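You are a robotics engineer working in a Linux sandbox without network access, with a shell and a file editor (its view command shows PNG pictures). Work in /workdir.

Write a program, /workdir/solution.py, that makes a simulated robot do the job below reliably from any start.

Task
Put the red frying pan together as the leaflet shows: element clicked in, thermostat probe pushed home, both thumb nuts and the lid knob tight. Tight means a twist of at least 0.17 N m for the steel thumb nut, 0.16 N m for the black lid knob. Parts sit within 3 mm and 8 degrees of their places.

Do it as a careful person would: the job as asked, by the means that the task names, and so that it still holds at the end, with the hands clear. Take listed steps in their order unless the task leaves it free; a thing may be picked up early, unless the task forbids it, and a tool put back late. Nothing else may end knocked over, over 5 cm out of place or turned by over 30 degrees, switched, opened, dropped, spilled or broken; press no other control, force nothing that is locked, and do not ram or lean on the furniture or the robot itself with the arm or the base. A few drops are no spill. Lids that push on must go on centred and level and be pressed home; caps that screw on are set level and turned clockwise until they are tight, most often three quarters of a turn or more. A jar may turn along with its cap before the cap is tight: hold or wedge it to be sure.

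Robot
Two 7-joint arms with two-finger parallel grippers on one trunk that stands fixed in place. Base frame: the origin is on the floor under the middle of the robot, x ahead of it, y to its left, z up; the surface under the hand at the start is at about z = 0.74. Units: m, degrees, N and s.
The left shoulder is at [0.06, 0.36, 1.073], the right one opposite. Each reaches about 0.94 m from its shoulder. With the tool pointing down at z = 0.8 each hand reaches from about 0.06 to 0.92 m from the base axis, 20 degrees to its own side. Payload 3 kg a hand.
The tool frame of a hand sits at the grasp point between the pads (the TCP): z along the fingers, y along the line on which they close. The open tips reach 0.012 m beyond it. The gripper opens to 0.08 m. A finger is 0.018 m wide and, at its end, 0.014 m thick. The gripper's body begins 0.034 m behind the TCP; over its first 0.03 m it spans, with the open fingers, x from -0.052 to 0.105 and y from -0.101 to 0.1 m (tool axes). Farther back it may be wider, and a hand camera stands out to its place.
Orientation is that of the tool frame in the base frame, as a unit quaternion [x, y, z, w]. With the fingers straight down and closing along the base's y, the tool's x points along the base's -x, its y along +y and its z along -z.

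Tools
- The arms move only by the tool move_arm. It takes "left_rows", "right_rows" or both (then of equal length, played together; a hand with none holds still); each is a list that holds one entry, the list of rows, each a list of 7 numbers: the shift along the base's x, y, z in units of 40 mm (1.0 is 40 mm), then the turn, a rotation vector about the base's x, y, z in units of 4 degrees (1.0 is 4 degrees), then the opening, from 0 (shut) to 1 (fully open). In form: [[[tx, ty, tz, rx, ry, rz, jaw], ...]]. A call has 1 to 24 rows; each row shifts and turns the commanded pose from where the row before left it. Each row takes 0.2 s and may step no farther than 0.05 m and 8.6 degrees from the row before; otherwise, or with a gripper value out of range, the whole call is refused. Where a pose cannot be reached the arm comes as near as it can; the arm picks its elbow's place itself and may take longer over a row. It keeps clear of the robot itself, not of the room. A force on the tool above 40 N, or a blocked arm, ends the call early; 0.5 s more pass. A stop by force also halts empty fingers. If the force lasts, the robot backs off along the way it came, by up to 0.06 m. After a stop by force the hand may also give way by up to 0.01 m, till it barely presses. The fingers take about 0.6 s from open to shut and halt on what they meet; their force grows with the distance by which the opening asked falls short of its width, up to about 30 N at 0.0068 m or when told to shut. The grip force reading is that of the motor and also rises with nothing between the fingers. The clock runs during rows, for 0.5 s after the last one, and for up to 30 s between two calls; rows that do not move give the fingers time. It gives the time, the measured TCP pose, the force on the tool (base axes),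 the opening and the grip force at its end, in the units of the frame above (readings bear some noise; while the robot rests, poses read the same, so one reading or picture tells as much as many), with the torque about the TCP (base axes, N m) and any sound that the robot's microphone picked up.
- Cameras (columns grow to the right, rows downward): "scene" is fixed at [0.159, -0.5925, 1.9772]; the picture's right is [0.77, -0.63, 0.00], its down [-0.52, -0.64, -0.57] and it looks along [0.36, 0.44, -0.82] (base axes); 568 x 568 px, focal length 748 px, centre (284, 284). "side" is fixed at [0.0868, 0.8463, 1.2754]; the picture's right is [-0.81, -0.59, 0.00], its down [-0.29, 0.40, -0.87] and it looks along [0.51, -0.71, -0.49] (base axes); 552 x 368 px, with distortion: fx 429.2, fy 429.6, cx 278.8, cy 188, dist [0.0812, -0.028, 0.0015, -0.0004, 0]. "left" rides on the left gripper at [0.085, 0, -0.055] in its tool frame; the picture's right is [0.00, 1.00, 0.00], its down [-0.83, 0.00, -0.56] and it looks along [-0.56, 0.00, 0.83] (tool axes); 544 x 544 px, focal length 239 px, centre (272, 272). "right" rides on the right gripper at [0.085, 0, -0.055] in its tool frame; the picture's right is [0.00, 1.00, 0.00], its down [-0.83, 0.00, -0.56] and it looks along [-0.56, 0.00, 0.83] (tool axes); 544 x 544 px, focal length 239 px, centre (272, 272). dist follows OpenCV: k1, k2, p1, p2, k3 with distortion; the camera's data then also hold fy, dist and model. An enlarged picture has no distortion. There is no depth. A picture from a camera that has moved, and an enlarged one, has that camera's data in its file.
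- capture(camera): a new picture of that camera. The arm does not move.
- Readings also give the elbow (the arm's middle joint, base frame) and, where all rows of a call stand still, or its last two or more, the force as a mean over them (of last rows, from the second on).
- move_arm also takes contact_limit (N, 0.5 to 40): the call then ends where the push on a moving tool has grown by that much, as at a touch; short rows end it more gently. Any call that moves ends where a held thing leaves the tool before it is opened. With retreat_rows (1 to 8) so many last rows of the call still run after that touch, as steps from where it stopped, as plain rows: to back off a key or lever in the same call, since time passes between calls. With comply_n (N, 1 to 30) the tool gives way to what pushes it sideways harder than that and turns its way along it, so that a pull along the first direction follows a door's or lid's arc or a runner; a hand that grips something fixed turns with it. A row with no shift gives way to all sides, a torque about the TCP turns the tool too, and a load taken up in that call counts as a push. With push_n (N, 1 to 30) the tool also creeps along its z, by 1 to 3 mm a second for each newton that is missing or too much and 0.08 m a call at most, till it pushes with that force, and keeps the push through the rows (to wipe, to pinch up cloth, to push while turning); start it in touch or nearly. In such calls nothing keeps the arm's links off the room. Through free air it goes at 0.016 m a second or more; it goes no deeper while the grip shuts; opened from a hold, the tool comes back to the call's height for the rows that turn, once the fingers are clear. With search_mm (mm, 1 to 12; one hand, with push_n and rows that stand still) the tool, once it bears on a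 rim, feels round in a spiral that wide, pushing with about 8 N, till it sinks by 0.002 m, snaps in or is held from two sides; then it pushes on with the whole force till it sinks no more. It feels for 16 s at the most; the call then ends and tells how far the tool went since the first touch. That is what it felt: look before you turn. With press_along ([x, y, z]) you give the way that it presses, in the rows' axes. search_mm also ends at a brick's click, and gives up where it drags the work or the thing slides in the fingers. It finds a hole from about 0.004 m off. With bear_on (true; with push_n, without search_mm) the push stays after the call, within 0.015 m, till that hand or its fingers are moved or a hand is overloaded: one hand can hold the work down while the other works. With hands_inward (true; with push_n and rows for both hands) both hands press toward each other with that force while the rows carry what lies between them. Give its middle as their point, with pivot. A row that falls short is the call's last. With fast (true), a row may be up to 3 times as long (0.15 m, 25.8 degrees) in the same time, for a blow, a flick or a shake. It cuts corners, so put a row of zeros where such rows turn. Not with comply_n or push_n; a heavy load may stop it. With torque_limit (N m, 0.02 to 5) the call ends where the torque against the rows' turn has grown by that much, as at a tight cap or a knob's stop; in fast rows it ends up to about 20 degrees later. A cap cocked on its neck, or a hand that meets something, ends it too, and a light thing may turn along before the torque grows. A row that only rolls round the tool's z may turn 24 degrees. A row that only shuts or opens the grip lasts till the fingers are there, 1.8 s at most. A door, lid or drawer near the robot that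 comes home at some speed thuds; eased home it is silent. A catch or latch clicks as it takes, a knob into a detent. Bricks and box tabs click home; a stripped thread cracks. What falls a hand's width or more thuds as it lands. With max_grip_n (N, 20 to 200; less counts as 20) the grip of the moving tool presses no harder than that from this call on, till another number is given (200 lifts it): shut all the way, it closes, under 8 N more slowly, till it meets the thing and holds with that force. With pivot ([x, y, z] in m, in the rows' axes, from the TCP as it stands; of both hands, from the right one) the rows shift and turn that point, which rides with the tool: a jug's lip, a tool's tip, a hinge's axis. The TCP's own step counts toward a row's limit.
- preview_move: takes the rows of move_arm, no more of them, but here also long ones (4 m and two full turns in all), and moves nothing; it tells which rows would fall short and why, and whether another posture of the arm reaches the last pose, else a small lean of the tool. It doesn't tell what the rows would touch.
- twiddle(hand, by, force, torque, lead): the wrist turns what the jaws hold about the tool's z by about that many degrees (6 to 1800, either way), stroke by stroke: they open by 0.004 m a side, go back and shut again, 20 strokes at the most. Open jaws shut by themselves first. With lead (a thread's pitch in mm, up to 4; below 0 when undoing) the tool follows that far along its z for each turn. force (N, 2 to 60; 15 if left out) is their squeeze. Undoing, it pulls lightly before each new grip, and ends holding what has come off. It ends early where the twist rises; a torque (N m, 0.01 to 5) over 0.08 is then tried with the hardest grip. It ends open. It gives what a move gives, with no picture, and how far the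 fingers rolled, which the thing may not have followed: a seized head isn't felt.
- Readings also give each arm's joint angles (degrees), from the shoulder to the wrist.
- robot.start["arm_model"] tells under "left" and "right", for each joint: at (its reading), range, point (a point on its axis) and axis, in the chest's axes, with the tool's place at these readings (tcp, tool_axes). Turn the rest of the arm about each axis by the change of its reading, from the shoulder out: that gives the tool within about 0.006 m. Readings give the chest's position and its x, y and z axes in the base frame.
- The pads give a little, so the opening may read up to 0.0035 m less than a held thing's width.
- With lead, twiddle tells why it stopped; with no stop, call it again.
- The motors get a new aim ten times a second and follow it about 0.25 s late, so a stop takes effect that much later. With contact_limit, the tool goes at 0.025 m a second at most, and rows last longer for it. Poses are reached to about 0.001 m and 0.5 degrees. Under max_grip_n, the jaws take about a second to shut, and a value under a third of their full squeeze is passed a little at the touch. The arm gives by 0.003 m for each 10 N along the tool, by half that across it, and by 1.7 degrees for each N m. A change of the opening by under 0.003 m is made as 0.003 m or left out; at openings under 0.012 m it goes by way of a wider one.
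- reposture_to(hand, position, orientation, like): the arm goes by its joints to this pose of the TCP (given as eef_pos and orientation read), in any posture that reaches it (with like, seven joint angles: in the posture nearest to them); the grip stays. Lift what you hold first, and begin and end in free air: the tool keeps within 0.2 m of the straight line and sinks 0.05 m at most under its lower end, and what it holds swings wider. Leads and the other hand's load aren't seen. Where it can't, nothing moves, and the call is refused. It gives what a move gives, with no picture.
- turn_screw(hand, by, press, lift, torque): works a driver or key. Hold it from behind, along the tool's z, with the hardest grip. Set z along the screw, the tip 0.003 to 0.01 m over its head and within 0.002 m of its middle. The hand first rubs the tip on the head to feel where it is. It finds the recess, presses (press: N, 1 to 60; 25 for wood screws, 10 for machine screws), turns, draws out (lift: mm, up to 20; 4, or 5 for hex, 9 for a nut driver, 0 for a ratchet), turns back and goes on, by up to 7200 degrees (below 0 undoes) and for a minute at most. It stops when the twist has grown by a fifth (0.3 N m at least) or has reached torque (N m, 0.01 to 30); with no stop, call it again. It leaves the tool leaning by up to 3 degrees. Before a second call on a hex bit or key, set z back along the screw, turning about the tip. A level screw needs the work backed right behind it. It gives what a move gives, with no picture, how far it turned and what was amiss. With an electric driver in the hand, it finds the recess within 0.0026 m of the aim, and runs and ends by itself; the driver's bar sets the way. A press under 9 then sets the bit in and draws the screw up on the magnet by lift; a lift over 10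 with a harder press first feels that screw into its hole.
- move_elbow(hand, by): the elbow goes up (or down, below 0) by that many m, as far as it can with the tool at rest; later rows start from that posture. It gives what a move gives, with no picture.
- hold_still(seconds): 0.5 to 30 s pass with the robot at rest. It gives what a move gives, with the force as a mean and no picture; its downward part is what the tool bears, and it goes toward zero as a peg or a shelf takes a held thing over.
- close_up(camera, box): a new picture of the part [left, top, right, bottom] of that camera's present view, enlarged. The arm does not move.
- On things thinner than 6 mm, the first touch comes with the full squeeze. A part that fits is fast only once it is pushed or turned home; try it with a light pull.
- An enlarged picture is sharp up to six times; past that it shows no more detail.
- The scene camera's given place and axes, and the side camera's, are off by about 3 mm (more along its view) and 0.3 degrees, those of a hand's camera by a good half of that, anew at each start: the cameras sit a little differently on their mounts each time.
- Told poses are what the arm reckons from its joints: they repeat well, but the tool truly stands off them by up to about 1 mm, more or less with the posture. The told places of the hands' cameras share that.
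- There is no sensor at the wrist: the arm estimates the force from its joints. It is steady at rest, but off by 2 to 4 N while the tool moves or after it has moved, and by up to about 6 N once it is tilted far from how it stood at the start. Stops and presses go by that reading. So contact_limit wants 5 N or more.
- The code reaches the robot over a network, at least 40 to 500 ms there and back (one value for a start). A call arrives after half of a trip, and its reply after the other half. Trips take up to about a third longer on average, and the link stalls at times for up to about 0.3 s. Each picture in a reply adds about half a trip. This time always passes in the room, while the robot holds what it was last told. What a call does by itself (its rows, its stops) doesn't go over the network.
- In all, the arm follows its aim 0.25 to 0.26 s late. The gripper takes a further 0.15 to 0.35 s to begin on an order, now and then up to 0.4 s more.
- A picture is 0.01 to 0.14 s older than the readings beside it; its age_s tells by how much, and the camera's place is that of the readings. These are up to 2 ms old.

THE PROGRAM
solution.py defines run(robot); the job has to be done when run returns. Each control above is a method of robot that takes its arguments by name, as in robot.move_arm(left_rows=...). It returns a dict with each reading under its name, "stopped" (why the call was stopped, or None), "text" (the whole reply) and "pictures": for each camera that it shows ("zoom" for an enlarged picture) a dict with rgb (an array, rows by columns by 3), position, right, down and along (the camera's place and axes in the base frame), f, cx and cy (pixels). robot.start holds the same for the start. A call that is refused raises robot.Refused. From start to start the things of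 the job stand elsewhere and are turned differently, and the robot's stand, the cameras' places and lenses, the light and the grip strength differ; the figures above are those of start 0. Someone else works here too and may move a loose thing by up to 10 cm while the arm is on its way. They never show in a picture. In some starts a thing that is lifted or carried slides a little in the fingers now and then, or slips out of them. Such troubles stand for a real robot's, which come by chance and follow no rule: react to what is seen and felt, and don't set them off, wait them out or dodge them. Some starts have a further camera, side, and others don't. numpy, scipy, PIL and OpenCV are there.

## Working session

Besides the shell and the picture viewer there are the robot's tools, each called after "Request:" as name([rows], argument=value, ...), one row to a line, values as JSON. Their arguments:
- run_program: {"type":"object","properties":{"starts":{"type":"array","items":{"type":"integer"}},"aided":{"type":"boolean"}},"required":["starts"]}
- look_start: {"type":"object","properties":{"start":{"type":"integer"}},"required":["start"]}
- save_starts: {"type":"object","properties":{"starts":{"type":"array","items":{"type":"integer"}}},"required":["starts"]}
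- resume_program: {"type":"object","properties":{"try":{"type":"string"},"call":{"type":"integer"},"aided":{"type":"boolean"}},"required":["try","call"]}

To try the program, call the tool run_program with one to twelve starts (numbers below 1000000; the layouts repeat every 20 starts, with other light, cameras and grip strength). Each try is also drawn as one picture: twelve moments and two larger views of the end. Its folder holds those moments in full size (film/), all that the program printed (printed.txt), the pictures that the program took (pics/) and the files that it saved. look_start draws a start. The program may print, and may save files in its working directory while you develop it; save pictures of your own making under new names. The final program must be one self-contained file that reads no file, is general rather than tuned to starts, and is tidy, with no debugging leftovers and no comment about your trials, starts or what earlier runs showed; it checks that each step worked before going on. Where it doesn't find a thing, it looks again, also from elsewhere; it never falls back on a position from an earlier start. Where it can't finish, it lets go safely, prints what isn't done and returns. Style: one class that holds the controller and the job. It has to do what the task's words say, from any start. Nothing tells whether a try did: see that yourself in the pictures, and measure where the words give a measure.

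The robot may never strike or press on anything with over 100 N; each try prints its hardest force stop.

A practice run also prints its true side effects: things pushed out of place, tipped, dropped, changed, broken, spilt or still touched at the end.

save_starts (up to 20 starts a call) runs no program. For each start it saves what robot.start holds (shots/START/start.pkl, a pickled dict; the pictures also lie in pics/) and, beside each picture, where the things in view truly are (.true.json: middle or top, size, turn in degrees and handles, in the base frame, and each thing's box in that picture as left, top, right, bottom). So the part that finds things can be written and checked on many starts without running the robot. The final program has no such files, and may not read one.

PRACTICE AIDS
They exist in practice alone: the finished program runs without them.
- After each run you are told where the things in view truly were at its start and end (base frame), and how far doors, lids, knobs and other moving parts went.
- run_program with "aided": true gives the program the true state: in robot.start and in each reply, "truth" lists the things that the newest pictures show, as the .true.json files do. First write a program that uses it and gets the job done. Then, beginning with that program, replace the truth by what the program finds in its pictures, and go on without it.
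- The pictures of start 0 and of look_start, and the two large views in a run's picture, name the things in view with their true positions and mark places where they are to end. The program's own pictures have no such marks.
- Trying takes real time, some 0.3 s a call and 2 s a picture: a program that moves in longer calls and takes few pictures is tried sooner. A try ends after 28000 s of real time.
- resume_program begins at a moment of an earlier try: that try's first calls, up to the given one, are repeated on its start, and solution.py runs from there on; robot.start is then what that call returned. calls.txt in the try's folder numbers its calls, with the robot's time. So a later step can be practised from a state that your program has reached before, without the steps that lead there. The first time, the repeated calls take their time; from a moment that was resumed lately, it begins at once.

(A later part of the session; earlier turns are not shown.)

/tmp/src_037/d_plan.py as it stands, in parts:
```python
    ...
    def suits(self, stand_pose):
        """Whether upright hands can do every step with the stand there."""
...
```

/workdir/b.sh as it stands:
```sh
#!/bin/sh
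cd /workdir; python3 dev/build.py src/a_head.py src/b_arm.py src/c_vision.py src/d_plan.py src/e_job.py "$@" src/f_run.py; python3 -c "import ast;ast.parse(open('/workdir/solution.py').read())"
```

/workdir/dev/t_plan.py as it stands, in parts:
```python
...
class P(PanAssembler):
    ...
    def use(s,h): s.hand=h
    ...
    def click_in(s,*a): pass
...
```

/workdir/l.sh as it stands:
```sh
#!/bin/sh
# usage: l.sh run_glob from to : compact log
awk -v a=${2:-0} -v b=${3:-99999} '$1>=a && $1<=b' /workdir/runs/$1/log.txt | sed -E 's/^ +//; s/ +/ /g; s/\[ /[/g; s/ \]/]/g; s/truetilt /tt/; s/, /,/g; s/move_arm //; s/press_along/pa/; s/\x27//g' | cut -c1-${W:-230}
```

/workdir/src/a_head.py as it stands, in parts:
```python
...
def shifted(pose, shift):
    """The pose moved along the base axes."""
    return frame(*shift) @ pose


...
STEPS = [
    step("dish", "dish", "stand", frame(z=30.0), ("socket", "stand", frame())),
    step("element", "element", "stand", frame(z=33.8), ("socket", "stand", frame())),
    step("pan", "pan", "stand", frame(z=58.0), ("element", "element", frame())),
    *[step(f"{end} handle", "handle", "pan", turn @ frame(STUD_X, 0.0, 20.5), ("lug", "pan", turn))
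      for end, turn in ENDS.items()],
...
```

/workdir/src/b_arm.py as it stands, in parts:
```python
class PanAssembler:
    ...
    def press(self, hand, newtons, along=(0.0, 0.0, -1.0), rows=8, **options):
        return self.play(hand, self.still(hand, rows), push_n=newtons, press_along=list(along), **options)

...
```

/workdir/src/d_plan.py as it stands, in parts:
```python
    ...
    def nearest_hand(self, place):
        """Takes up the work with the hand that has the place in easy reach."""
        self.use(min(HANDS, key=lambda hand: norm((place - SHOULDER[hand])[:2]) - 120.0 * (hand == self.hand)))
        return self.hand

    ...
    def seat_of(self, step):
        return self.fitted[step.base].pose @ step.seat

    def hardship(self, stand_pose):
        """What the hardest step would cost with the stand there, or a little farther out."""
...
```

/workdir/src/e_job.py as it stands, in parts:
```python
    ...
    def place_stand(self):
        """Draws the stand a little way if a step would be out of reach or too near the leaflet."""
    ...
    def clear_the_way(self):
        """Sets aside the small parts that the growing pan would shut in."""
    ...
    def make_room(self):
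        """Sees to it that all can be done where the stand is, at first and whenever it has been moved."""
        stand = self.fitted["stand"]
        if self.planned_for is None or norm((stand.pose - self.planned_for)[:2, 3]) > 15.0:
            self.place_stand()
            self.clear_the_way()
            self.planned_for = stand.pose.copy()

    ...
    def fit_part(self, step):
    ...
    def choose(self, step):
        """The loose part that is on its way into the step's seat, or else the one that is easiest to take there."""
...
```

```bash
cd /workdir; cat src/e_job.py src/f_run.py
```

```text
    # ------------------------------------------------------------ handling things

    def use(self, hand):
        """Makes this the hand at work, with the other one out of its way."""
        if self.hand not in (None, hand):
            self.travel(self.hand, PARKING[self.hand])
        self.hand = hand

    def headroom(self, hand, tool):
        points, allowance = hand_points(round(self.jaw[hand]))
        gap = clearance(apply(tool, points), self.others(), allowance)
        if self.load:
            gap = min(gap, clearance(apply(tool @ self.held, footprint(self.load.kind)), self.others()))
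        return gap

    def travel(self, hand, goal, tolerance=3.0):
        """Goes to the goal on the lowest way that keeps clear of all that is known."""
        if self.twisted(hand) and not self.load:
            self.rise(hand, max(0.0, 1040.0 - self.tool(hand)[2, 3]))
            with suppress(Setback):
                self.untwist(hand)
        start = self.tool(hand)
        for height in min(start[2, 3], goal[2, 3]) + np.arange(0.0, 330.0, 15.0):
            up, over = (raised(pose, max(0.0, height - pose[2, 3])) for pose in (start, goal))
            if all(self.headroom(hand, tool) > 20.0 for tool in (up, *self.between(hand, up, over, 20.0))):
                break
        self.go(hand, up, over, goal, stride=28.0 if self.load else 38.0, tolerance=tolerance)

    def rise(self, hand, height):
        self.go(hand, raised(self.tool(hand), height), stride=12.0)

    def lower(self, hand, tool, above):
        """Brings the empty hand from the pose above down to the pose tool, unless it meets something."""
        self.go(hand, above, tolerance=0.5)
        self.move(hand, tool, stride=5.0, contact_limit=8.0)
        if norm((self.tool(hand) - tool)[:3, 3]) > 2.5:
            self.balked.append((hand, tool))
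            raise Setback(f"the {hand} hand met something on its way down")

    def approach(self, hand, thing, grip):
        """Measures the thing from two sides and brings the open fingers around it."""
        kind, form = thing.kind, SHAPES[thing.kind]
        self.use(hand)
        self.grip, self.jaw[hand] = grip, grip.opening
        above = raised(grip.pose, HEIGHT[kind] - grip.pose[2, 3] + FINGERTIP + 20.0)
        last_eye = (thing.pose @ above @ CAMERA_MOUNT)[:3, 3]
        views = [self.look_at(hand, apply(thing.pose, form.middle), form.radius, yaw_of(thing.pose @ above), thing, [last_eye])]
        first = self.confirm(thing, views, kind, thing.pose)
        flipped, support = self.fit(views, form, first @ frame(yaw=180.0), 1.5, LEVEL)
        if form.period == 360.0 and support > self.fit(views, form, first, 1.5, LEVEL)[1]:
            thing.pose = flipped
            raise Setback(f"the {kind} lies the other way round")
        self.travel(hand, first @ above)
        views.append(self.look(hand, apply(first, form.middle), form.radius, thing))
        thing.pose = self.confirm(thing, views, kind, first)
        self.lower(hand, thing.pose @ grip.pose, thing.pose @ above)

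    def grasp(self, hand, thing, grip):
        self.approach(hand, thing, grip)
        if not self.close_on(hand, grip.width):
            thing.missed = True
            self.set_jaw(hand, grip.opening)
            raise Setback(f"the fingers missed the {thing.kind}")
        self.load, self.held = thing, inverse(self.tool(hand)) @ thing.pose

    def fetch(self, thing, route):
        thing.pose = thing.pose @ route.take
        self.grasp(route.hand, thing, route.grip)
        self.rise(route.hand, 35.0)
        self.check_load(route.hand)

    def check_load(self, hand):
        """Measures how the load sits in the fingers, in which it may have slid."""
        kind, form = self.load.kind, SHAPES[self.load.kind]
        if not self.holds(hand, self.grip.width):
            raise Setback(f"the {kind} slipped out of the fingers")
        view = self.close_up(hand, apply(self.tool(hand) @ self.held, form.middle), form.radius + 12.0)
        spread = PINCHED if self.grip.width < 6.0 else GRIPPED
        pose, support = self.best_fit([view], kind, view.tool @ self.held, spread, view.tool, 50)
        if support < 0.5:
            raise Setback(f"the {kind} has shifted in the fingers")
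        self.held = inverse(view.tool) @ pose

    def carrying(self, pose):
        """The pose of the tool that puts the load at this pose."""
        return pose @ inverse(self.held)

    def load_pose(self):
        return self.tool(self.hand) @ self.held

    def touch_down(self, hand, goal, lead_in):
        """Brings the load over the goal and lowers it until it bears."""
        self.travel(hand, self.carrying(raised(goal, lead_in + 24.0)))
        self.check_load(hand)
        self.go(hand, *(self.carrying(raised(goal, lead_in + height)) for height in (24.0, 6.0)),
                stride=8.0, tolerance=0.45)
        self.move(hand, self.carrying(raised(goal, -4.0)), stride=3.0, contact_limit=6.0)

    def height_over(self, goal):
        return self.load_pose()[2, 3] - goal[2, 3]

    def let_go(self, hand):
        thing, self.load.pose, self.load = self.load, self.load_pose(), None
        self.set_jaw(hand, self.grip.opening)
        self.rise(hand, HEIGHT[thing.kind] + thing.pose[2, 3] - self.tool(hand)[2, 3] + FINGERTIP + 12.0)

    def set_aside(self, thing, step, then):
        """Moves a part to a place from where it can be taken to its seat when the things stand as they will then."""
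        now, kind, seat = self.others(thing), thing.kind, assembled(self.fitted["stand"].pose)[step.name].pose

        def effort(spot):
            onward = self.route(kind, spot, seat, then, PARTS[kind].stations)[0]
            return onward if onward == np.inf else onward + self.route(kind, thing.pose, spot, now)[0]

        spot = self.free_spot(thing, now + then, effort)
        if spot is None:
            return False
        _, route = self.route(kind, thing.pose, spot, now)
        self.fetch(thing, route)
        self.touch_down(route.hand, spot @ route.put, 2.0)
        self.let_go(route.hand)
        return True

    def back_off(self):
        """After a setback: lifts the hand and sets down what it holds, or notes that it fell."""
        hand, thing = self.hand, self.load
        self.play(hand, self.still(hand, 5))
        if thing and self.opening(hand) < 0.5 * self.grip.width:
            x, y, _ = self.load_pose()[:3, 3]
            thing.pose = frame(x, y, self.floor_at((x, y, 0.0)), yaw_of(self.load_pose()))
            thing.missed, self.load = True, None
        try:
            self.rise(hand, np.clip(1100.0 - self.tool(hand)[2, 3], 0.0, 40.0))
        except Setback:
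            self.untwist(hand)
        if self.load:
            held = new_grip(inverse(self.held), self.grip.width, self.grip.opening)

            def best_turn(spot):
                return self.best_turn(hand, thing.kind, spot, held, self.others())

            spot = self.free_spot(thing, self.others(), lambda spot: best_turn(spot)[0])
            spot = thing.pose if spot is None else spot @ best_turn(spot)[1]
            self.travel(hand, self.carrying(raised(spot, 40.0)))
            self.set_down(hand)

    def set_down(self, hand):
        """Lowers the load where it is until it bears, and lets it go."""
        self.move(hand, raised(self.tool(hand), TABLE - 8.0 - self.load_pose()[2, 3]), stride=5.0, contact_limit=6.0)
        self.load.missed = True
        self.let_go(hand)

    def persist(self, action, *arguments, tries=8):
        """Runs an action, and after each setback runs it anew."""
        for remaining in reversed(range(tries)):
            try:
                if self.unsettled:
                    self.back_off()
                    self.unsettled = False
                self.find_again()
                return action(*arguments)
            except Setback as setback:
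                self.unsettled = True
                if not remaining:
                    raise
                print(f"Trying again: {setback}")

    # ------------------------------------------------------------ getting ready

    def measure_stand(self):
        """Measures the stand as a whole or, once the pan may hide it, by its port."""
        stand, name = self.fitted["stand"], "port" if "element" in self.fitted else "stand"
        views = self.look_twice(self.nearest_hand(apply(stand.pose, SHAPES[name].middle)), name, stand.pose, 0.0, stand)
        self.realign(SHAPES[name], stand.pose, self.confirm(stand, views, name, stand.pose), play=0.0)

    def place_stand(self):
        """Draws the stand a little way if a step would be out of reach or too near the leaflet."""
        stand = self.fitted["stand"]
        for _ in range(3):
            self.measure_stand()
            if "pan" in self.fitted:
                return
            trays = self.all_of("tray")

            def cost(shift):
                pose = shifted(stand.pose, shift)
                if shift.any() and min(clearance(apply(pose, footprint("stand")), self.others(*self.fitted.values(), *trays)),
                                       clearance(apply(pose, ring(80.0, 0.0)[:, :3]), trays)) < 3.0:
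                    return np.inf
                return max(0.0, self.hardship(pose) - 3.0)

            shifts = [np.array([x, y, 0.0]) for x, y in product(np.arange(-42.0, 43.0, 6.0), repeat=2)]
            _, shift = cheapest([(0.02 * norm(shift) + 0.7 * shift.any(), shift) for shift in shifts
                                 if norm(self.dragged + shift) < LONGEST_DRAG], cost)
            if shift is None or not shift.any():
                return
            self.drag_stand(shift)

    def drag_stand(self, shift):
        """Pinches the stand's wall on the leading side and slides it over the table."""
        stand, options = self.fitted["stand"], []
        for hand, angle, yaw in product(HANDS, (90, 60, 120, 35, 145, -35, -145, -55, -125), (90, -90)):
            tool = stand.pose @ frame(yaw=angle) @ frame(83.0, 0.0, 60.0, yaw) @ DOWN
            lead = unit((tool - stand.pose)[:2, 3]) @ unit(shift[:2])
            options.append((self.strain(hand, tool) + 4.0 * (1.0 - lead), (hand, tool)))
        _, choice = cheapest(options, lambda option: self.crowding(option[1], 34, self.others(stand)))
        if choice is None:
            return
        hand, tool = choice
        self.use(hand)
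        self.jaw[hand] = 34.0
        self.travel(hand, raised(tool, 45.0))
        self.lower(hand, tool, raised(tool, 45.0))
        if self.close_on(hand, 18.0):
            self.move(hand, shifted(tool, shift), stride=3.0, rest=3)
            shift = (self.tool(hand) - tool)[:3, 3] * (1.0, 1.0, 0.0)
            self.dragged += shift
            self.realign(SHAPES["stand"], stand.pose, shifted(stand.pose, shift))
        self.set_jaw(hand, 34.0)
        self.rise(hand, 45.0)

    def loose(self, kind):
        return [thing for thing in self.others(*self.fitted.values()) if thing.kind == kind]

    def clear_the_way(self):
        """Sets aside the small parts that the growing pan would shut in."""
        whole = list(assembled(self.fitted["stand"].pose).values())
        for index, step in reversed(list(enumerate(STEPS))):
            if step.kind in (later.kind for later in STEPS[index + 1:]) or SPAN[step.kind] > 60.0:
                continue
            gone = {earlier.kind for earlier in STEPS[:index]} - {step.kind}
            for thing in self.loose(step.kind):
                then = whole[:index + 1] + [other for other in self.others(thing, *self.fitted.values())
                                            if other.kind not in gone]
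                if min(grip.cost + self.best_turn(hand, step.kind, thing.pose, grip, then)[0]
                       for hand in HANDS for grip in PARTS[step.kind].grips) > 4.0:
                    self.set_aside(thing, step, then)

    def make_room(self):
        """Sees to it that all can be done where the stand is, at first and whenever it has been moved."""
        stand = self.fitted["stand"]
        if self.planned_for is None or norm((stand.pose - self.planned_for)[:2, 3]) > 15.0:
            self.place_stand()
            self.clear_the_way()
            self.planned_for = stand.pose.copy()

    # ------------------------------------------------------------ the steps of the leaflet

    def aim(self, hand, step, yaw):
        """Measures the marks by which a step finds its seat."""
        views = None
        for name, bearer, offset in step.marks:
            thing = self.fitted[bearer]
            views = views or self.look_twice(hand, name, thing.pose @ offset, yaw, thing)
            expected = thing.pose @ offset
            found = self.confirm(thing, views, name, expected, SETTLING if name == "handle" else LEVEL)
            self.realign(SHAPES[name], expected, found)

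    def bring(self, thing, step):
        """Takes the part to its first station, by way of a place that both hands reach if one hand can't do it."""
        part = PARTS[step.kind]
        for _ in range(2):
            _, route = self.route(step.kind, thing.pose, self.seat_of(step), self.others(thing), part.stations)
            if route or not self.set_aside(thing, step, self.others(thing)):
                break
        if not route:
            raise Setback(f"no hand can take the {step.name} to its place")
        hand = route.hand
        self.use(hand)
        if self.on_stand(thing.pose[:3, 3]) and thing.pose[2, 3] > TABLE + 10.0:
            self.fetch(thing, route)
        for _ in range(3):
            self.aim(hand, step, yaw_of(self.seat_of(step) @ route.put @ route.grip.pose))
            if not self.load:
                self.fetch(thing, route)
            goal = self.seat_of(step) @ route.put @ part.stations[0]
            self.touch_down(hand, goal, part.lead_in)
            for options in ({}, {"search_mm": 4.0})[:1 + part.pegged]:
                if self.height_over(goal) > LEEWAY:
                    self.press(hand, 8.0, **options)
            if self.height_over(goal) < LEEWAY:
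                return
            self.rise(hand, part.lead_in + 20.0)
        raise Setback(f"the {step.name} doesn't go down into its place")

    def take_hold(self, thing, step):
        """Grasps a part that is already on its way into its seat."""
        _, route = self.route(step.kind, thing.pose, self.seat_of(step), self.others(thing))
        if not route:
            raise Setback(f"no hand can get at the {step.name}")
        thing.pose = thing.pose @ route.take
        self.grasp(route.hand, thing, route.grip)

    def clicked(self):
        return any("snap" in sound or "click" in sound for sound in self.sounds)

    def click_in(self, hand):
        """Presses the held element down harder and harder. True once its catch has been heard."""
        for newtons in (15.0, 22.0, 27.0, 30.0):
            if not self.clicked():
                self.press(hand, newtons)
        if not self.clicked():
            self.move(hand, raised(self.tool(hand), -11.0), stride=1.5, rest=3)
        return self.clicked()

    def push_home(self, hand, step):
        """Slides the held probe along the tongue, then pushes harder and harder. True once it goes no farther."""
        seat = self.seat_of(step)
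        along = seat[:3, 1]

        def way_left():
            return (seat - self.load_pose())[:3, 3] @ along

        self.move(hand, shifted(self.tool(hand), (way_left() * along) + (0.0, 0.0, 0.5)), stride=3.0, contact_limit=6.0)
        if way_left() > 18.0:
            self.press(hand, 8.0, along, search_mm=3.0)
        for newtons in (8.0, 11.0, 14.0, 18.0, 22.0, 26.0):
            before = way_left()
            self.press(hand, newtons, along, rows=6)
            if way_left() < -2.0 or (newtons > 10.0 and way_left() < 1.5 and before - way_left() < 0.7):
                return True
        return False

    def tighten(self, thing, step):
        """Runs a nut or the knob down its stud and wrings it. True if it is tight."""
        _, choice = self.turning_hand(step.kind, thing.pose, self.others(thing))
        if choice is None:
            raise Setback(f"no hand has room to turn the {step.name}")
        hand, turn = choice
        thing.pose = levelled(thing.pose) @ turn
        self.approach(hand, thing, PARTS[step.kind].grips[0])
        if not self.engaged(thing, step):
            raise Setback(f"the {step.name} isn't on its stud")
        thing.pose, bottom = levelled(thing.pose), self.seat_of(step)[2, 3]
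        thread = np.clip(thing.pose[2, 3] - bottom, 0.5, PARTS[step.kind].stations[0][2, 3]) + 1.5
        resisted = 0
        for _ in range(int(360.0 * thread / PITCH / STROKE)):
            rolled, stopped = self.twiddle(hand, TIGHT)
            resisted = resisted + 1 if stopped else 0
            thing.pose[2, 3] = max(bottom, thing.pose[2, 3] - PITCH * rolled / 360.0)
            self.go(hand, thing.pose @ self.grip.pose, stride=5.0, tolerance=0.8)
            if resisted == 2:
                break
        if step.kind == "knob":
            tight = self.wring_knob(hand)
        else:
            tight = resisted == 2
            self.twiddle(hand, 3.0 * TIGHT)
        self.rise(hand, 30.0)
        return tight

    def twiddle(self, hand, torque):
        """Turns what lies between the jaws by a stroke. Gives the angle and whether the twist reached torque."""
        reply = self.command("twiddle", hand=hand, by=STROKE, force=60.0, lead=PITCH, torque=torque)
        self.set_jaw(hand, self.grip.opening)
        if reply["stopped"] and "torque" not in reply["stopped"]:
            raise Setback(f"the turning was {reply['stopped']}")
        return reply["fingers rolled"], bool(reply["stopped"])

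    def roll(self, hand, angle, **options):
        """Turns the hand clockwise about the vertical. True if nothing stopped it."""
        count = int(np.ceil(abs(angle) / (2.0 if self.jaw[hand] == 0.0 else 6.0)))
        return self.play(hand, [self.row(hand, DOWN, frame(yaw=-angle / count) @ DOWN)] * count, **options)

    def wring_knob(self, hand):
        """The lid would spin with its knob, so the hand bears down on it while it gives the last twist."""
        def twist(**options):
            readings = []
            for _ in range(5):
                if not self.roll(hand, 5.0, **options):
                    return np.inf if "torque" in self.reading["stopped"] else np.nan
                readings.append(self.reading[f"{hand}_wrist_torque"][2])
            return float(np.mean(readings))

        idle = twist()
        if not self.close_on(hand, self.grip.width):
            self.set_jaw(hand, self.grip.opening)
            return False
        self.press(hand, 22.0)
        tight = not self.roll(hand, 26.0, push_n=22.0, torque_limit=0.45) and "torque" in self.reading["stopped"]
        tight = tight or twist(push_n=22.0, torque_limit=0.45) - idle > 0.2
        self.set_jaw(hand, self.grip.opening)
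        return tight

    def misplacement(self, thing, step):
        return apply(inverse(self.seat_of(step)), thing.pose[:3, 3])

    def engaged(self, thing, step):
        """Whether the part is in its seat or on its way into it."""
        part, (x, y, z) = PARTS[step.kind], self.misplacement(thing, step)
        behind, above = part.stations[0][1:3, 3]
        turn = wrap(yaw_of(thing.pose) - yaw_of(self.seat_of(step)), SHAPES[step.kind].period or 1e-6)
        return (np.hypot(x, y - np.clip(y, behind, 0.0)) < part.play and -4.0 < z < above + LEEWAY
                and abs(turn) < 7.0 and tilt_of(thing.pose) < 7.0)

    def seated(self, thing, step):
        _, y, z = self.misplacement(thing, step)
        return self.engaged(thing, step) and z < LEEWAY and y > -PARTS[step.kind].play

    def inspect(self, thing, step):
        """Measures the part that was let go. True if it sits in its seat."""
        seat, hand = self.seat_of(step), self.hand
        views = self.look_twice(hand, step.kind, thing.pose, yaw_of(self.tool(hand)), thing)
        expected = frame(*thing.pose[:2, 3], seat[2, 3], yaw_of(thing.pose))
        thing.pose = self.confirm(thing, views, step.kind, expected, LEVEL if step.kind in SCREWS else SETTLING)
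        if step.kind == "probe" or not self.seated(thing, step):
            self.measure_stand()
        return self.seated(thing, step)

    def fit_part(self, step):
        self.make_room()
        thing, fast = self.choose(step), True
        if not (self.engaged if step.kind in SCREWS + PUSH_FITS else self.seated)(thing, step):
            self.bring(thing, step)
        if step.kind in PUSH_FITS:
            if not self.load:
                self.take_hold(thing, step)
            fast = self.click_in(self.hand) if step.kind == "element" else self.push_home(self.hand, step)
        if self.load:
            self.let_go(self.hand)
        if step.kind in SCREWS:
            fast = self.tighten(thing, step)
        if not self.inspect(thing, step):
            raise Setback(f"the {step.name} doesn't sit right")
        if not fast:
            raise Setback(f"the {step.name} isn't fast yet")
        thing.pose = frame(*thing.pose[:2, 3], self.seat_of(step)[2, 3], yaw_of(thing.pose))
        self.fitted[step.name], self.sounds = thing, []

    def choose(self, step):
        """The loose part that is on its way into the step's seat, or else the one that is easiest to take there."""
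        def cost(thing):
            if self.engaged(thing, step):
                return -1.0
            return self.route(step.kind, thing.pose, self.seat_of(step), self.others(thing), PARTS[step.kind].stations)[0]

        return min(self.loose(step.kind), key=cost)

    def calibrate_hands(self):
        """Calibrates both hand cameras, against another background if the first won't do."""
        for hand in reversed(HANDS):
            self.use(hand)
            for x, y in SURVEY_PLACES[hand]:
                if self.calibrate(hand):
                    break
                self.travel(hand, frame(x, y, 1085.0) @ DOWN)

    def work(self):
        try:
            self.persist(self.calibrate_hands, tries=2)
            self.persist(self.take_stock, tries=2)
            for step in STEPS:
                self.persist(self.fit_part, step)
        except Setback as setback:
            print(f"Not done: {', '.join(step.name for step in STEPS if step.name not in self.fitted)} ({setback})")
        self.leave()

    def leave(self):
        """Lets go of what is still held and takes the hand away."""
        for attempt in range(4):
            with suppress(Setback):
                if self.load and attempt > 1:
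                    self.set_down(self.hand)
                if self.unsettled:
                    self.back_off()
                return self.travel(self.hand, PARKING[self.hand])
            self.unsettled = True


def run(robot):
    PanAssembler(robot).work()
```

```bash
cd /workdir; cat dev/log.py; cat dev/e2.py; cat dev/t_plan.py; cat dev/full.py; W=200 ./l.sh 042_start53; cat runs/042_start53/printed.txt | tail -20
```

```text
import pickle, time, traceback
np.set_printoptions(precision=1,suppress=True,linewidth=200)
NAMES={'stand':'stand','dish':'reflector','element':'element','pan':'red pan','handle':'handle','nut':'nut','lid':'glass','knob':'knob','probe':'probe','tray':'tray','leaflet':'leaflet'}
OFF={'stand':(0,37.5),'handle':(-19,0),'probe':(0,-11.5),'leaflet':(0,-96.5)}
def true_pose(kind,t):
    z=t['foot_top_z'][0]*1000+(2 if kind=='handle' else 0)
    return frame(t['centre'][0]*1000,t['centre'][1]*1000,z,t['yaw'])@frame(*OFF.get(kind,(0,0)))
def show(p): return f"{p[:3,3]} y{yaw_of(p):.1f} t{tilt_of(p):.1f}"
class Counted:
    def __init__(s,r): s.r=r; s.n=0; s.start=r.start; s.Refused=r.Refused; s.truth=r.start.get('truth') or []; s.t=0; s.first=s.truth
    def __getattr__(s,name):
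        def call(**a):
            s.n+=1; rep=getattr(s.r,name)(**a)
            if rep.get('truth'): s.truth=rep['truth']
            s.t=rep.get('time_s',s.t); return rep
        return call
class PanAssembler(PanAssembler):
    def __init__(s,robot):
        s.out=open('log.txt','w'); s.records=[]; s.states={}; s.sup=[]; s.t0=time.time()
        super().__init__(Counted(robot))
    def log(s,*a): print(f"{s.robot.n:4d} {s.robot.t:5.0f}",*a,file=s.out,flush=True)
    def err(s,kind,pose):
        T=[(true_pose(kind,t),t) for t in s.robot.truth if kind in NAMES and NAMES[kind] in t['name']]
        if not T: return ''
        p,t=min(T,key=lambda e:norm((e[0]-pose)[:3,3]))
        return f"err {(pose-p)[:3,3]} y{wrap(yaw_of(pose)-yaw_of(p),SHAPES[kind].period or 1e-6):.1f} truetilt {t['tilt']}"
    def command(s,name,**a):
        try: r=super().command(name,**a)
        except Setback as e: s.log('  REFUSED',e); raise
        h=a.get('hand') or ('left' if 'left_rows' in a else 'right')
        if r['stopped'] or r.get('heard') or name not in('move_arm','twiddle') or 'push_n' in a or a.get('torque',0)>.3:
            s.log('   >',name,h[0],{k:(np.round(v,2).tolist() if k=='press_along' else v) for k,v in a.items() if 'rows' not in k and k!='hand'},show(s.tool(h)),'F',np.round(r[h+'_ft_force'],1).tolist(),'T',np.round(r[h+'_wrist_torque'],2).tolist(),'w',round(s.opening(h),1),'STOP:'+str(r['stopped'])[13:90] if r['stopped'] else '',
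              {k:v for k,v in r.items() if not k.startswith(('left_','right_','chest','stopped in','stops so','the hardest','strokes')) and k not in('text','pictures','stopped','time_s','truth') and 'joints allow' not in k} or '')
        return r
    def make_view(s,hand,picture):
        v=super().make_view(hand,picture); v.n=s.robot.n; v.truth=s.robot.truth; return v
    def keep(s,what,views,**d):
        s.records.append(dict(what=what,n=s.robot.n,views=[{k:x for k,x in vars(v).items() if k not in('rgb','tone')} for v in views],**d))
        pickle.dump(s.records,open('records.pkl','wb'))
    def best_fit(s,views,name,pose,spread,anchor=None,trials=20):
        p,sup=super().best_fit(views,name,pose,spread,anchor,trials)
        if trials>4:
            s.keep('measure',views,name=name,pose=pose,a=[spread,anchor],k={},result=p,sup=sup,held=s.held,load=s.load and s.load.kind)
            s.log('  M' if spread is not TILTED else '  MT',name,[v.n for v in views],f"sup {sup:.2f} {show(p)} d{(p-pose)[:3,3]} {s.err(name,p)}")
        return p,sup
    def find_tumbled(s,views,thing):
        s.keep('tumbled',views,kind=thing.kind,state=pickle.dumps((s.things,thing))); t=time.time()
        for p in super().find_tumbled(views,thing):
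            s.log('  tumbled',show(p),s.err(thing.kind,p),round(time.time()-t)); yield p
        s.log('  tumbled none',round(time.time()-t))
    def go(s,hand,*w,**k):
        try: super().go(hand,*w,**k)
        except Setback as e:
            s.log('  GO FAILED',show(w[-1]),'at',show(s.tool(hand)),s.reading[hand+'_joint angles'],[v for k,v in s.reading.items() if 'reach' in k]); raise
        j=s.reading[hand+'_joint angles']
        if abs(j[2])>60 or abs(j[4])>75: s.log('  twisted',hand,show(s.tool(hand)),np.round(j),np.round(s.posture(hand,s.tool(hand))))
    def find(s,views,kind,count,known,floor=None,around=None):
        ps=super().find(views,kind,count,known,floor,around)
        s.keep('find',views,kind=kind,count=count,known=[dict(vars(t)) for t in known],floor=floor,around=around,result=ps,first=s.robot.first)
        keep=s.robot.truth; s.robot.truth=[t for v in views for t in v.truth]
        s.log('  find',kind,count,[show(p)+' '+s.err(kind,p) for p in ps]); s.robot.truth=keep; return ps
    def calibrate(s,hand):
        ok=super().calibrate(hand); d=inverse(CAMERA_MOUNT)@s.mount[hand]; s.log('calibrate',hand,ok,d[:3,3],rotation_between(np.eye(4),d)*10); return ok
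    def fetch(s,thing,route):
        s.log(' fetch',thing.kind,route.hand,'grip',show(route.grip.pose),'w',route.grip.width); super().fetch(thing,route)
    def check_load(s,hand):
        super().check_load(hand); d=s.grip.pose@s.held; s.log('  held off',d[:3,3],rotation_between(np.eye(4),d),'w',round(s.opening(hand),1))
    def touch_down(s,hand,goal,lead):
        super().touch_down(hand,goal,lead); s.log('  touch_down',round(s.height_over(goal),1),'xy',(s.load_pose()-goal)[:2,3])
    def let_go(s,hand):
        s.log('  let_go',show(s.load_pose())); super().let_go(hand)
    def set_aside(s,thing,*a):
        s.log('set_aside',thing.kind,show(thing.pose)); r=super().set_aside(thing,*a); s.log(' aside',r,show(thing.pose)); return r
    def wring_knob(s,hand):
        r=super().wring_knob(hand); s.log('  wring_knob',r); return r
    def roll(s,hand,angle,**o):
        r=super().roll(hand,angle,**o)
        if not o: s.log('   roll',angle,s.reading[hand+'_wrist_torque'][2],'g',s.reading[hand+'_finger_force'])
        return r
    def drag_stand(s,shift): s.log('drag',shift); super().drag_stand(shift)
    def back_off(s): s.log('BACK_OFF'); super().back_off()
    def locate(s,thing): s.log('LOCATE',thing.kind,show(thing.pose)); return super().locate(thing)
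    def inspect(s,thing,step):
        r=super().inspect(thing,step); s.log(' inspect',step.name,r,s.misplacement(thing,step),'tilt',round(tilt_of(thing.pose),1)); return r
    def persist(s,action,*a,**k):
        def logged(*a):
            s.states[s.robot.n]=pickle.dumps({k:v for k,v in vars(s).items() if k not in('robot','reading','out','records','states','sup','t0','calibrate_hands','take_stock','fit_part')}); pickle.dump(s.states,open('states.pkl','wb'))
            s.log('==',action.__name__,a[0].name if a else '',f'real {time.time()-s.t0:.0f}')
            try: return action(*a)
            except Setback as e: s.log('SETBACK',e); raise
        return super().persist(logged,*a,**k)
    def restore(s,blob):
        import base64,zlib
        vars(s).update({k:v for k,v in pickle.loads(zlib.decompress(base64.b64decode(blob))).items() if k not in('balked',)})
        s.calibrate_hands=s.take_stock=lambda:None; s.calibrate_hands.__name__='skip'
        global STEPS
        todo=s.fit_part; s.fit_part=lambda step: step.name in s.fitted or todo(step); s.fit_part.__name__='fit_part'
    def work(s):
        if 'BLOB' in globals(): s.restore(BLOB)
        try: super().work()
        except Exception: s.log(traceback.format_exc()); raise
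        s.log('END',f'real {time.time()-s.t0:.0f}')

class PanAssembler(PanAssembler):
    def work(s):
        s.restore(BLOB); s.drag_stand(np.array([-40.,0,0])); s.measure_stand(); s.drag_stand(np.array([-35.,0,0])); s.measure_stand(); s.leave()
from full import *
class P(PanAssembler):
    def measure_stand(s): pass
    def use(s,h): s.hand=h
    def drag_stand(s,shift): print('  DRAG',shift); st=s.fitted['stand']; st.pose=shifted(st.pose,shift)
    def fetch(s,thing,route):
        thing.pose=thing.pose@route.take; s.hand=route.hand; s.load=thing; s.held=inverse(route.grip.pose); t=thing.pose@route.grip.pose
        s.txt=f"{thing.kind}:{route.hand[0]}"+(f" lean{tilt_of(route.grip.pose):.0f}" if thing.kind not in('dish','pan') and tilt_of(route.grip.pose)>1 else '')+(' high' if thing.kind=='nut' and route.grip.pose[2,3]>20 else '')+f" c{s.crowding(t,route.grip.opening,s.others()):.1f}"
    def aim(s,*a): pass
    def touch_down(s,h,goal,l): s.goal=goal; return 0
    def load_pose(s): return s.goal
    def click_in(s,*a): pass
    def push_home(s,h,step): s.goal=s.seat_of(step)
    def let_go(s,h):
        far=norm((s.goal-s.fitted['stand'].pose)[:2,3])
        print(s.txt+(f' ASIDE{s.goal[:2,3]}' if s.goal[2,3]<750 else ''),end=' | '); s.load.pose=s.goal; s.load=None
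    def tighten(s,thing,step):
        c,ch=s.turning_hand(step.kind,thing.pose,s.others(thing)); print('turn',ch and ch[0][0],end=' | ')
        if ch: s.hand=ch[0]
    def inspect(s,thing,step): thing.pose=s.seat_of(step); return True
for n in eval(sys.argv[1]):
    s=P(SimpleNamespace(start={f'{h}_grip_width':.08 for h in HANDS})); s.things=true_things(20+n); s.fitted['stand']=s.all_of('stand')[0]
    print('L',n); t0=time.time()
    try:
        s.place_stand(); print('  suits',s.suits(s.fitted['stand'].pose),end=' '); s.clear_the_way()
        for st in STEPS: s.fit_part(s.choose(st),st)
    except Setback as e: print('FAIL',e)
    print(round(time.time()-t0))
import sys,pickle,time,glob,json,numpy as np,cv2
exec(compile(''.join(open('/workdir/src/'+p).read() for p in('a_head.py','b_arm.py','c_vision.py','d_plan.py','e_job.py')),'src','exec'))
np.set_printoptions(precision=1,suppress=True,linewidth=170)
NAMES={'stand':'stand','dish':'reflector','element':'element','pan':'red pan','handle':'handle','nut':'nut','lid':'glass','knob':'knob','probe':'probe','tray':'tray','leaflet':'leaflet'}
OFF={'stand':(0,37.5),'handle':(-19,0),'probe':(0,-11.5),'leaflet':(0,-96.5)}
def true_pose(kind,t):
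    z=t['foot_top_z'][0]*1000+(2 if kind=='handle' else 0)
    return frame(t['centre'][0]*1000,t['centre'][1]*1000,z,t['yaw'])@frame(*OFF.get(kind,(0,0)))
def load_sv(s): return pickle.load(open(glob.glob(f'/workdir/runs/00[78]_start{s}/sv.pkl')[0],'rb'))
def show(p): return f"{p[:3,3]} yaw {yaw_of(p):.1f} tilt {tilt_of(p):.1f}"
def blank():
    r=SimpleNamespace(start={f'{h}_grip_width':.08 for h in HANDS}); return PanAssembler(r)
def true_things(s):
    return [new_thing(k,true_pose(k,t)) for t in load_sv(s)[1] for k in NAMES if NAMES[k] in t['name']]
def grid(ims,cols,out):
    ims=list(ims)
    while len(ims)%cols: ims.append(ims[0]*0)
    cv2.imwrite(out,np.vstack([np.hstack(ims[i:i+cols]) for i in range(0,len(ims),cols)]))
def load_pic(path):
    d=json.load(open(path+'.json')); d['rgb']=cv2.imread(path+'.png')[:,:,::-1].copy(); return d
def draw(v,view,form,pose,k=1.0,gain=0.7):
    im=cv2.resize((255*(view.rgb[:,:,::-1]/255)**gain).astype(np.uint8),None,fx=k,fy=k,interpolation=cv2.INTER_CUBIC)
    e,_=v.edges_in_view(view,form,pose)
    if len(e):
        n,w,s,px=v.match_edges(view,e,0.6)
        for (u,x),ww,ss in zip((v.project(view,e[:,:3])+0.5)*k-0.5,w,s):
            cv2.circle(im,(int(u*8),int(x*8)),8,(0,255,0) if abs(ww)<max(.8*px,.4) and ss>.45 else (0,0,255),-1,cv2.LINE_AA,3)
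    return im
def records(run): return pickle.load(open(glob.glob(f'/workdir/runs/{run}')[0]+'/records.pkl','rb'))
@lru_cache(None)
def picfiles(run):
    d=glob.glob(f'/workdir/runs/{run}')[0]
    fs=sorted([p for p in glob.glob(d+'/pics/*.png') if not p.split('/')[-1].startswith('000_')],key=lambda p:int(p.split('/')[-1].split('_')[0]))
    ns=[int(l.split()[0]) for l in open(d+'/calls.txt') if l.split()[-1] in('capture','close_up')]
    return dict(zip(ns,fs))
def revive(run,meta):
    f=picfiles(run)[meta['n']]
    rgb=cv2.imread(f)[:,:,::-1].astype(np.float32); blur=0.6 if meta['f']<1.5*CAMERA_F else 1.0
    meta=dict({'screens':[]},**meta)
    return SimpleNamespace(rgb=rgb,tone=cv2.GaussianBlur(np.sqrt(rgb+4.0),(0,0),blur),**meta)
def blank():
    r=SimpleNamespace(start={f'{h}_grip_width':.08 for h in HANDS}); return PanAssembler(r)

def best_of(s,views,form,expected,spread,anchor,trials=30):
    best=(0,expected); anchor=frame(*apply(expected,form.middle)) if anchor is None else anchor
    for trial in range(trials):
        d=s.chance.normal(0.0,np.minimum(spread,(3.5,3.5,6.0,10.0,10.0,2.0)))*(trial>0)
        pose=anchor@frame(*d[:3])@turned(d[3:])@inverse(anchor)@expected
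        for reach in (5.0,1.5): pose,sup=s.fit(views,form,expected,reach,spread,anchor,pose)
        if sup>best[0]: best=(sup,pose)
    print('best',round(best[0],2),show(best[1])); return best[1]
def state(run,n=None):
    S=pickle.load(open(glob.glob(f'/workdir/runs/{run}')[0]+'/states.pkl','rb'))
    s=blank(); vars(s).update(pickle.loads(S[max(k for k in S if n is None or k<=n)])); return s
def plot(things,out,tools=(),box=(250,950,-450,650)):
    k=1.0; x0,x1,y0,y1=box
    X,Y=np.meshgrid(np.arange(x1,x0,-1.),np.arange(y1,y0,-1.),indexing='ij'); H=np.zeros(X.shape)
    for t in things:
        m=(abs(X-t.pose[0,3])<SPAN[t.kind]+3)&(abs(Y-t.pose[1,3])<SPAN[t.kind]+3)
        P=apply(inverse(levelled(t.pose)),np.c_[X[m],Y[m],np.zeros(m.sum())]); h=H[m]
        for z in np.arange(1,HEIGHT[t.kind],3.):
            P[:,2]=z; h=np.where(distance(t.kind,P)<0,np.maximum(h,z+t.pose[2,3]-TABLE),h)
        H[m]=h
    im=cv2.applyColorMap(np.clip(H*1.8+30*(H>0),0,255).astype(np.uint8),cv2.COLORMAP_TURBO)
    for tool,op in tools:
        for x,y,z in apply(tool,hand_points(op)[0]): cv2.circle(im,(int(y1-y),int(x1-x)),1,(255,255,255),-1)
    if out: cv2.imwrite(out,im)
    return im
0 0 drag [-40. 0. 0.]
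14 105 M stand [12,14] sup 0.67 [429.5 152.8 740.8] y83.8 t0.0 d[-0.2 1. 0.8] err [-1.2 0.9 0.8] y-0.2 tt0
14 105 drag [-35. 0. 0.]
26 140 M stand [24,26] sup 0.09 [425.2 161.1 739.9] y81.6 t0.0 d[-4.4 8.3 -0.1] err [-79.6 10.5 -0.1] y-1.4 tt0
Traceback (most recent call last):
  File "solution.py", line 1816, in run
    PanAssembler(robot).work()
    ~~~~~~~~~~~~~~~~~~~~~~~~^^
  File "solution.py", line 1812, in work
    s.restore(BLOB); s.drag_stand(np.array([-40.,0,0])); s.measure_stand(); s.drag_stand(np.array([-35.,0,0])); s.measure_stand(); s.leave()
                                                                                                                ~~~~~~~~~~~~~~~^^
  File "solution.py", line 1411, in measure_stand
    self.realign(SHAPES[name], stand.pose, self.confirm(stand, views, name, stand.pose), play=0.0)
                                           ~~~~~~~~~~~~^^^^^^^^^^^^^^^^^^^^^^^^^^^^^^^^
  File "solution.py", line 1154, in confirm
    raise Setback(f"the pictures don't show the {name} where it was expected")
<run_path>.Setback: the pictures don't show the stand where it was expected
```

```bash
cd /workdir/dev; python3 - <<'E'
s=open('t_plan.py').read()
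s=s.replace("s.place_stand(); print('  suits',s.suits(s.fitted['stand'].pose),end=' '); s.clear_the_way()\n        for st in STEPS: s.fit_part(s.choose(st),st)",
"s.make_room(); print('  hard',round(s.hardship(s.fitted['stand'].pose),1),round(time.time()-t0),end=' ')\n        for st in STEPS: s.fit_part(st)")
s=s.replace("def click_in(s,*a): pass","def click_in(s,*a): return True").replace("s.goal=s.seat_of(step)\n","s.goal=s.seat_of(step); return True\n").replace("if ch: s.hand=ch[0]","if ch: s.hand=ch[0]\n        return True")
s=s.replace("st.pose=shifted(st.pose,shift)","st.pose=shifted(st.pose,shift); s.dragged+=shift")
s=s.replace("def use(s,h): s.hand=h","def use(s,h): s.hand=h\n    def nearest_hand(s,p): return 'left'\n    def press(s,*a,**k): pass")
open('t_plan.py','w').write(s)
E
(timeout 550 python3 t_plan.py "range(0,10)" > /tmp/p0.txt 2>&1 &) ; timeout 550 python3 t_plan.py "range(10,20)" > /tmp/p1.txt 2>&1; sleep 20; cat /tmp/p0.txt /tmp/p1.txt
```

```text
L 0
  DRAG [-12.  12.   0.]
  hard 2.7 6 dish:l c0.5 | element:l lean180 c0.3 | pan:l c0.0 | handle:r lean180 c0.0 | handle:l lean180 c0.8 | nut:r lean180 c0.4 | turn r | nut:r lean166 c0.6 | turn l | lid:r lean180 c0.0 | knob:r lean180 c0.3 | turn r | probe:l lean180 c0.0 | 7
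L 1
  hard 1.7 1 dish:l c0.5 | element:l lean180 c0.3 | pan:l c0.0 | handle:l lean180 c0.0 | handle:l lean180 c1.2 | nut:r lean180 high c0.0 | turn r | nut:r lean154 high c0.2 | turn l | lid:r lean180 c0.0 | knob:l lean180 c0.7 | turn l | probe:r lean180 c0.0 | 4
L 2
  hard 2.2 1 dish:l c0.5 | element:l lean180 c0.3 | pan:l c0.0 | handle:l lean180 c0.0 | handle:l lean180 c0.8 | nut:l lean180 c0.4 | turn l | nut:r lean180 high c1.8 | turn r | lid:r lean180 c0.0 | knob:r lean180 c0.0 | turn r | probe:l lean180 c0.0 | 2
L 3
nut:r lean180 c1.5 ASIDE[ 657. -173.] |   hard 1.7 18 dish:l c0.5 | element:l lean180 c0.3 | pan:l c0.0 | handle:l lean180 c0.0 | handle:l lean180 c0.8 | nut:r lean180 c0.4 | turn r | nut:r lean180 c1.2 | turn l | lid:r lean180 c0.0 | knob:r lean180 c0.0 | turn r | probe:l lean180 c0.0 | 19
L 4
  hard 1.7 2 dish:l c0.5 | element:r lean180 c0.3 | pan:l c0.0 | handle:r lean180 c0.0 | handle:l lean180 c1.5 | nut:r lean180 c0.4 | turn r | nut:r lean180 high c0.0 | turn r | lid:r lean180 c0.0 | knob:r lean180 c0.0 | turn r | probe:l lean180 c0.0 | 3
L 5
nut:r lean154 high c1.9 ASIDE[ 570. -119.] | nut:l lean154 high c1.0 ASIDE[ 499. -127.] |   hard 1.7 106 dish:l c0.5 | element:l lean180 c0.3 | pan:l c0.0 | handle:l lean180 c0.0 | handle:l lean180 c0.7 | nut:r lean180 c0.6 | turn r | nut:l lean180 c0.7 | turn l | lid:r lean180 c0.0 | knob:l lean180 c0.5 | turn l | probe:l lean180 c0.3 | 107
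L 6
handle:l lean154 c0.0 ASIDE[566.7  73.2] |   hard 2.6 11 dish:l c0.5 | element:l lean180 c0.3 | pan:l c0.0 | handle:l lean180 c0.0 | handle:l lean180 c0.9 | nut:l lean180 c0.4 | turn l | nut:r lean180 c0.4 | turn r | lid:l lean180 c0.0 | knob:l lean180 c0.0 | turn l | probe:l lean180 c0.0 | 12
L 7
  hard 1.7 2 dish:l c0.5 | element:l lean180 c0.3 | pan:l c0.0 | handle:r lean180 c0.0 | handle:r lean180 c0.8 | nut:r lean180 high c0.0 | turn r | nut:r lean180 c1.9 | turn r | lid:r lean180 c0.0 | knob:r lean180 c0.0 | turn r | probe:l lean180 c0.0 | 3
L 8
nut:r lean180 high c0.0 ASIDE[591.  14.] |   hard 1.7 6 dish:l c0.5 | element:l lean180 c0.3 | pan:l c0.0 | handle:l lean180 c0.0 | handle:l lean180 c0.8 | nut:r lean180 high c0.0 | turn r | nut:l lean180 c1.2 | turn l | lid:r lean180 c0.0 | knob:l lean180 c0.8 | turn l | probe:r lean180 c0.0 | 8
L 9
nut:r lean180 high c0.2 ASIDE[ 575. -166.] |   hard 1.7 9 dish:l c0.5 | element:r lean180 c0.3 | pan:l c0.0 | handle:l lean180 c0.0 | handle:l lean180 c0.9 | nut:r lean180 c0.4 | turn r | nut:r lean180 high c0.0 | turn r | lid:r lean180 c0.0 | knob:r lean180 c0.9 | turn r | probe:l lean180 c0.0 | 10
L 10
  hard 1.7 2 dish:l c0.5 | element:l lean180 c0.3 | pan:l c0.0 | handle:l lean180 c0.0 | handle:l lean180 c0.8 | nut:r lean180 c0.4 | turn r | nut:r lean180 c1.6 | turn r | lid:r lean180 c0.0 | knob:r lean180 c0.9 | turn r | probe:r lean180 c0.0 | 3
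L 11
nut:r lean180 c2.0 ASIDE[ 583. -169.] | nut:l lean154 high c1.2 ASIDE[ 492. -176.] |   hard 1.7 68 dish:l c0.5 | element:r lean180 c0.3 | pan:l c0.0 | handle:l lean180 c0.0 | handle:l lean180 c0.8 ASIDE[ 363. -195.] | handle:l lean180 c0.2 | nut:l lean180 c0.4 | turn l | nut:l lean180 c0.4 | turn l | lid:r lean180 c0.0 | knob:r lean166 c0.5 | turn r | probe:l lean180 c0.0 | 70
L 12
nut:r lean180 c1.7 ASIDE[ 605. -232.] |   hard 1.7 7 dish:l c0.5 | element:r lean180 c0.3 | pan:l c0.0 | handle:l lean180 c0.0 | handle:l lean180 c1.5 | nut:r lean180 c0.4 | turn r | nut:l lean154 high c0.0 | turn l | lid:r lean180 c0.0 | knob:l lean166 c1.1 | turn l | probe:l lean180 c0.0 | 9
L 13
  DRAG [-42.   0.   0.]
  hard 2.1 68 dish:l c0.5 | element:l lean180 c0.3 | pan:l c0.0 | handle:l lean180 c0.0 | handle:l lean180 c0.8 | nut:r lean180 high c0.0 | turn r | nut:r lean180 c1.6 | turn r | lid:r lean180 c0.0 | knob:l lean180 c0.3 | turn l | probe:l lean180 c0.0 | 70
L 14
  hard 1.7 2 dish:l c0.5 | element:l lean180 c0.3 | pan:l c0.0 | handle:r lean180 c0.0 | handle:l lean180 c0.8 | nut:r lean180 c1.2 | turn r | nut:l lean180 c1.2 | turn l | lid:l lean180 c0.0 | knob:l lean180 c0.0 | turn l | probe:r lean180 c0.0 | 4
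L 15
  hard 2.8 2 dish:l c0.5 | element:l lean180 c0.3 | pan:l c0.0 | handle:r lean180 c0.0 | handle:l lean166 c1.1 | nut:r lean180 c0.4 | turn r | nut:l lean180 high c1.8 | turn l | lid:l lean180 c0.0 | knob:l lean180 c0.5 | turn l | probe:r lean154 c0.0 | 5
L 16
nut:l lean180 high c0.0 ASIDE[453. 253.] |   hard 1.7 8 dish:l c0.5 | element:l lean180 c0.3 | pan:l c0.0 | handle:r lean180 c0.5 | handle:l lean180 c0.8 | nut:r lean180 high c0.0 | turn r | nut:l lean180 high c0.0 | turn l | lid:r lean180 c0.0 | knob:l lean180 c0.9 | turn l | probe:l lean180 c0.0 | 9
L 17
nut:l lean154 high c1.0 ASIDE[ 523. -132.] |   hard 1.7 54 dish:l c0.5 | element:l lean180 c0.3 | pan:l c0.0 | handle:r lean180 c0.0 | handle:l lean180 c0.8 ASIDE[ 358. -151.] | handle:l lean180 c0.0 | nut:l lean180 c0.4 | turn l | nut:r lean180 c0.4 | turn r | lid:r lean180 c0.0 | knob:l lean180 c0.0 | turn l | probe:r lean180 c0.0 | 56
L 18
  DRAG [-6.  0.  0.]
nut:r lean166 high c1.5 ASIDE[638. -72.] |   hard 2.7 34 dish:l c0.5 | element:l lean180 c0.3 | pan:l c0.0 | handle:r lean180 c0.0 | handle:l lean180 c0.8 | nut:r lean180 high c0.0 | turn r | nut:l lean180 c1.2 | turn l | lid:r lean166 c0.0 | knob:r lean166 c0.2 | turn l | probe:r lean180 c0.0 | 37
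L 19
  hard 1.7 2 dish:l c0.5 | element:r lean180 c0.3 | pan:l c0.0 | handle:r lean180 c0.0 | handle:r lean180 c0.8 | nut:r lean180 c0.9 | turn r | nut:r lean166 high c0.3 | turn r | lid:r lean180 c0.0 | knob:r lean180 c1.1 | turn r | probe:l lean166 c0.0 | 3
```

```bash
cd /workdir; ./b.sh dev/log.py; rm -rf /tmp/src_043; cp -r src /tmp/src_043
```

```text
(no output)
```

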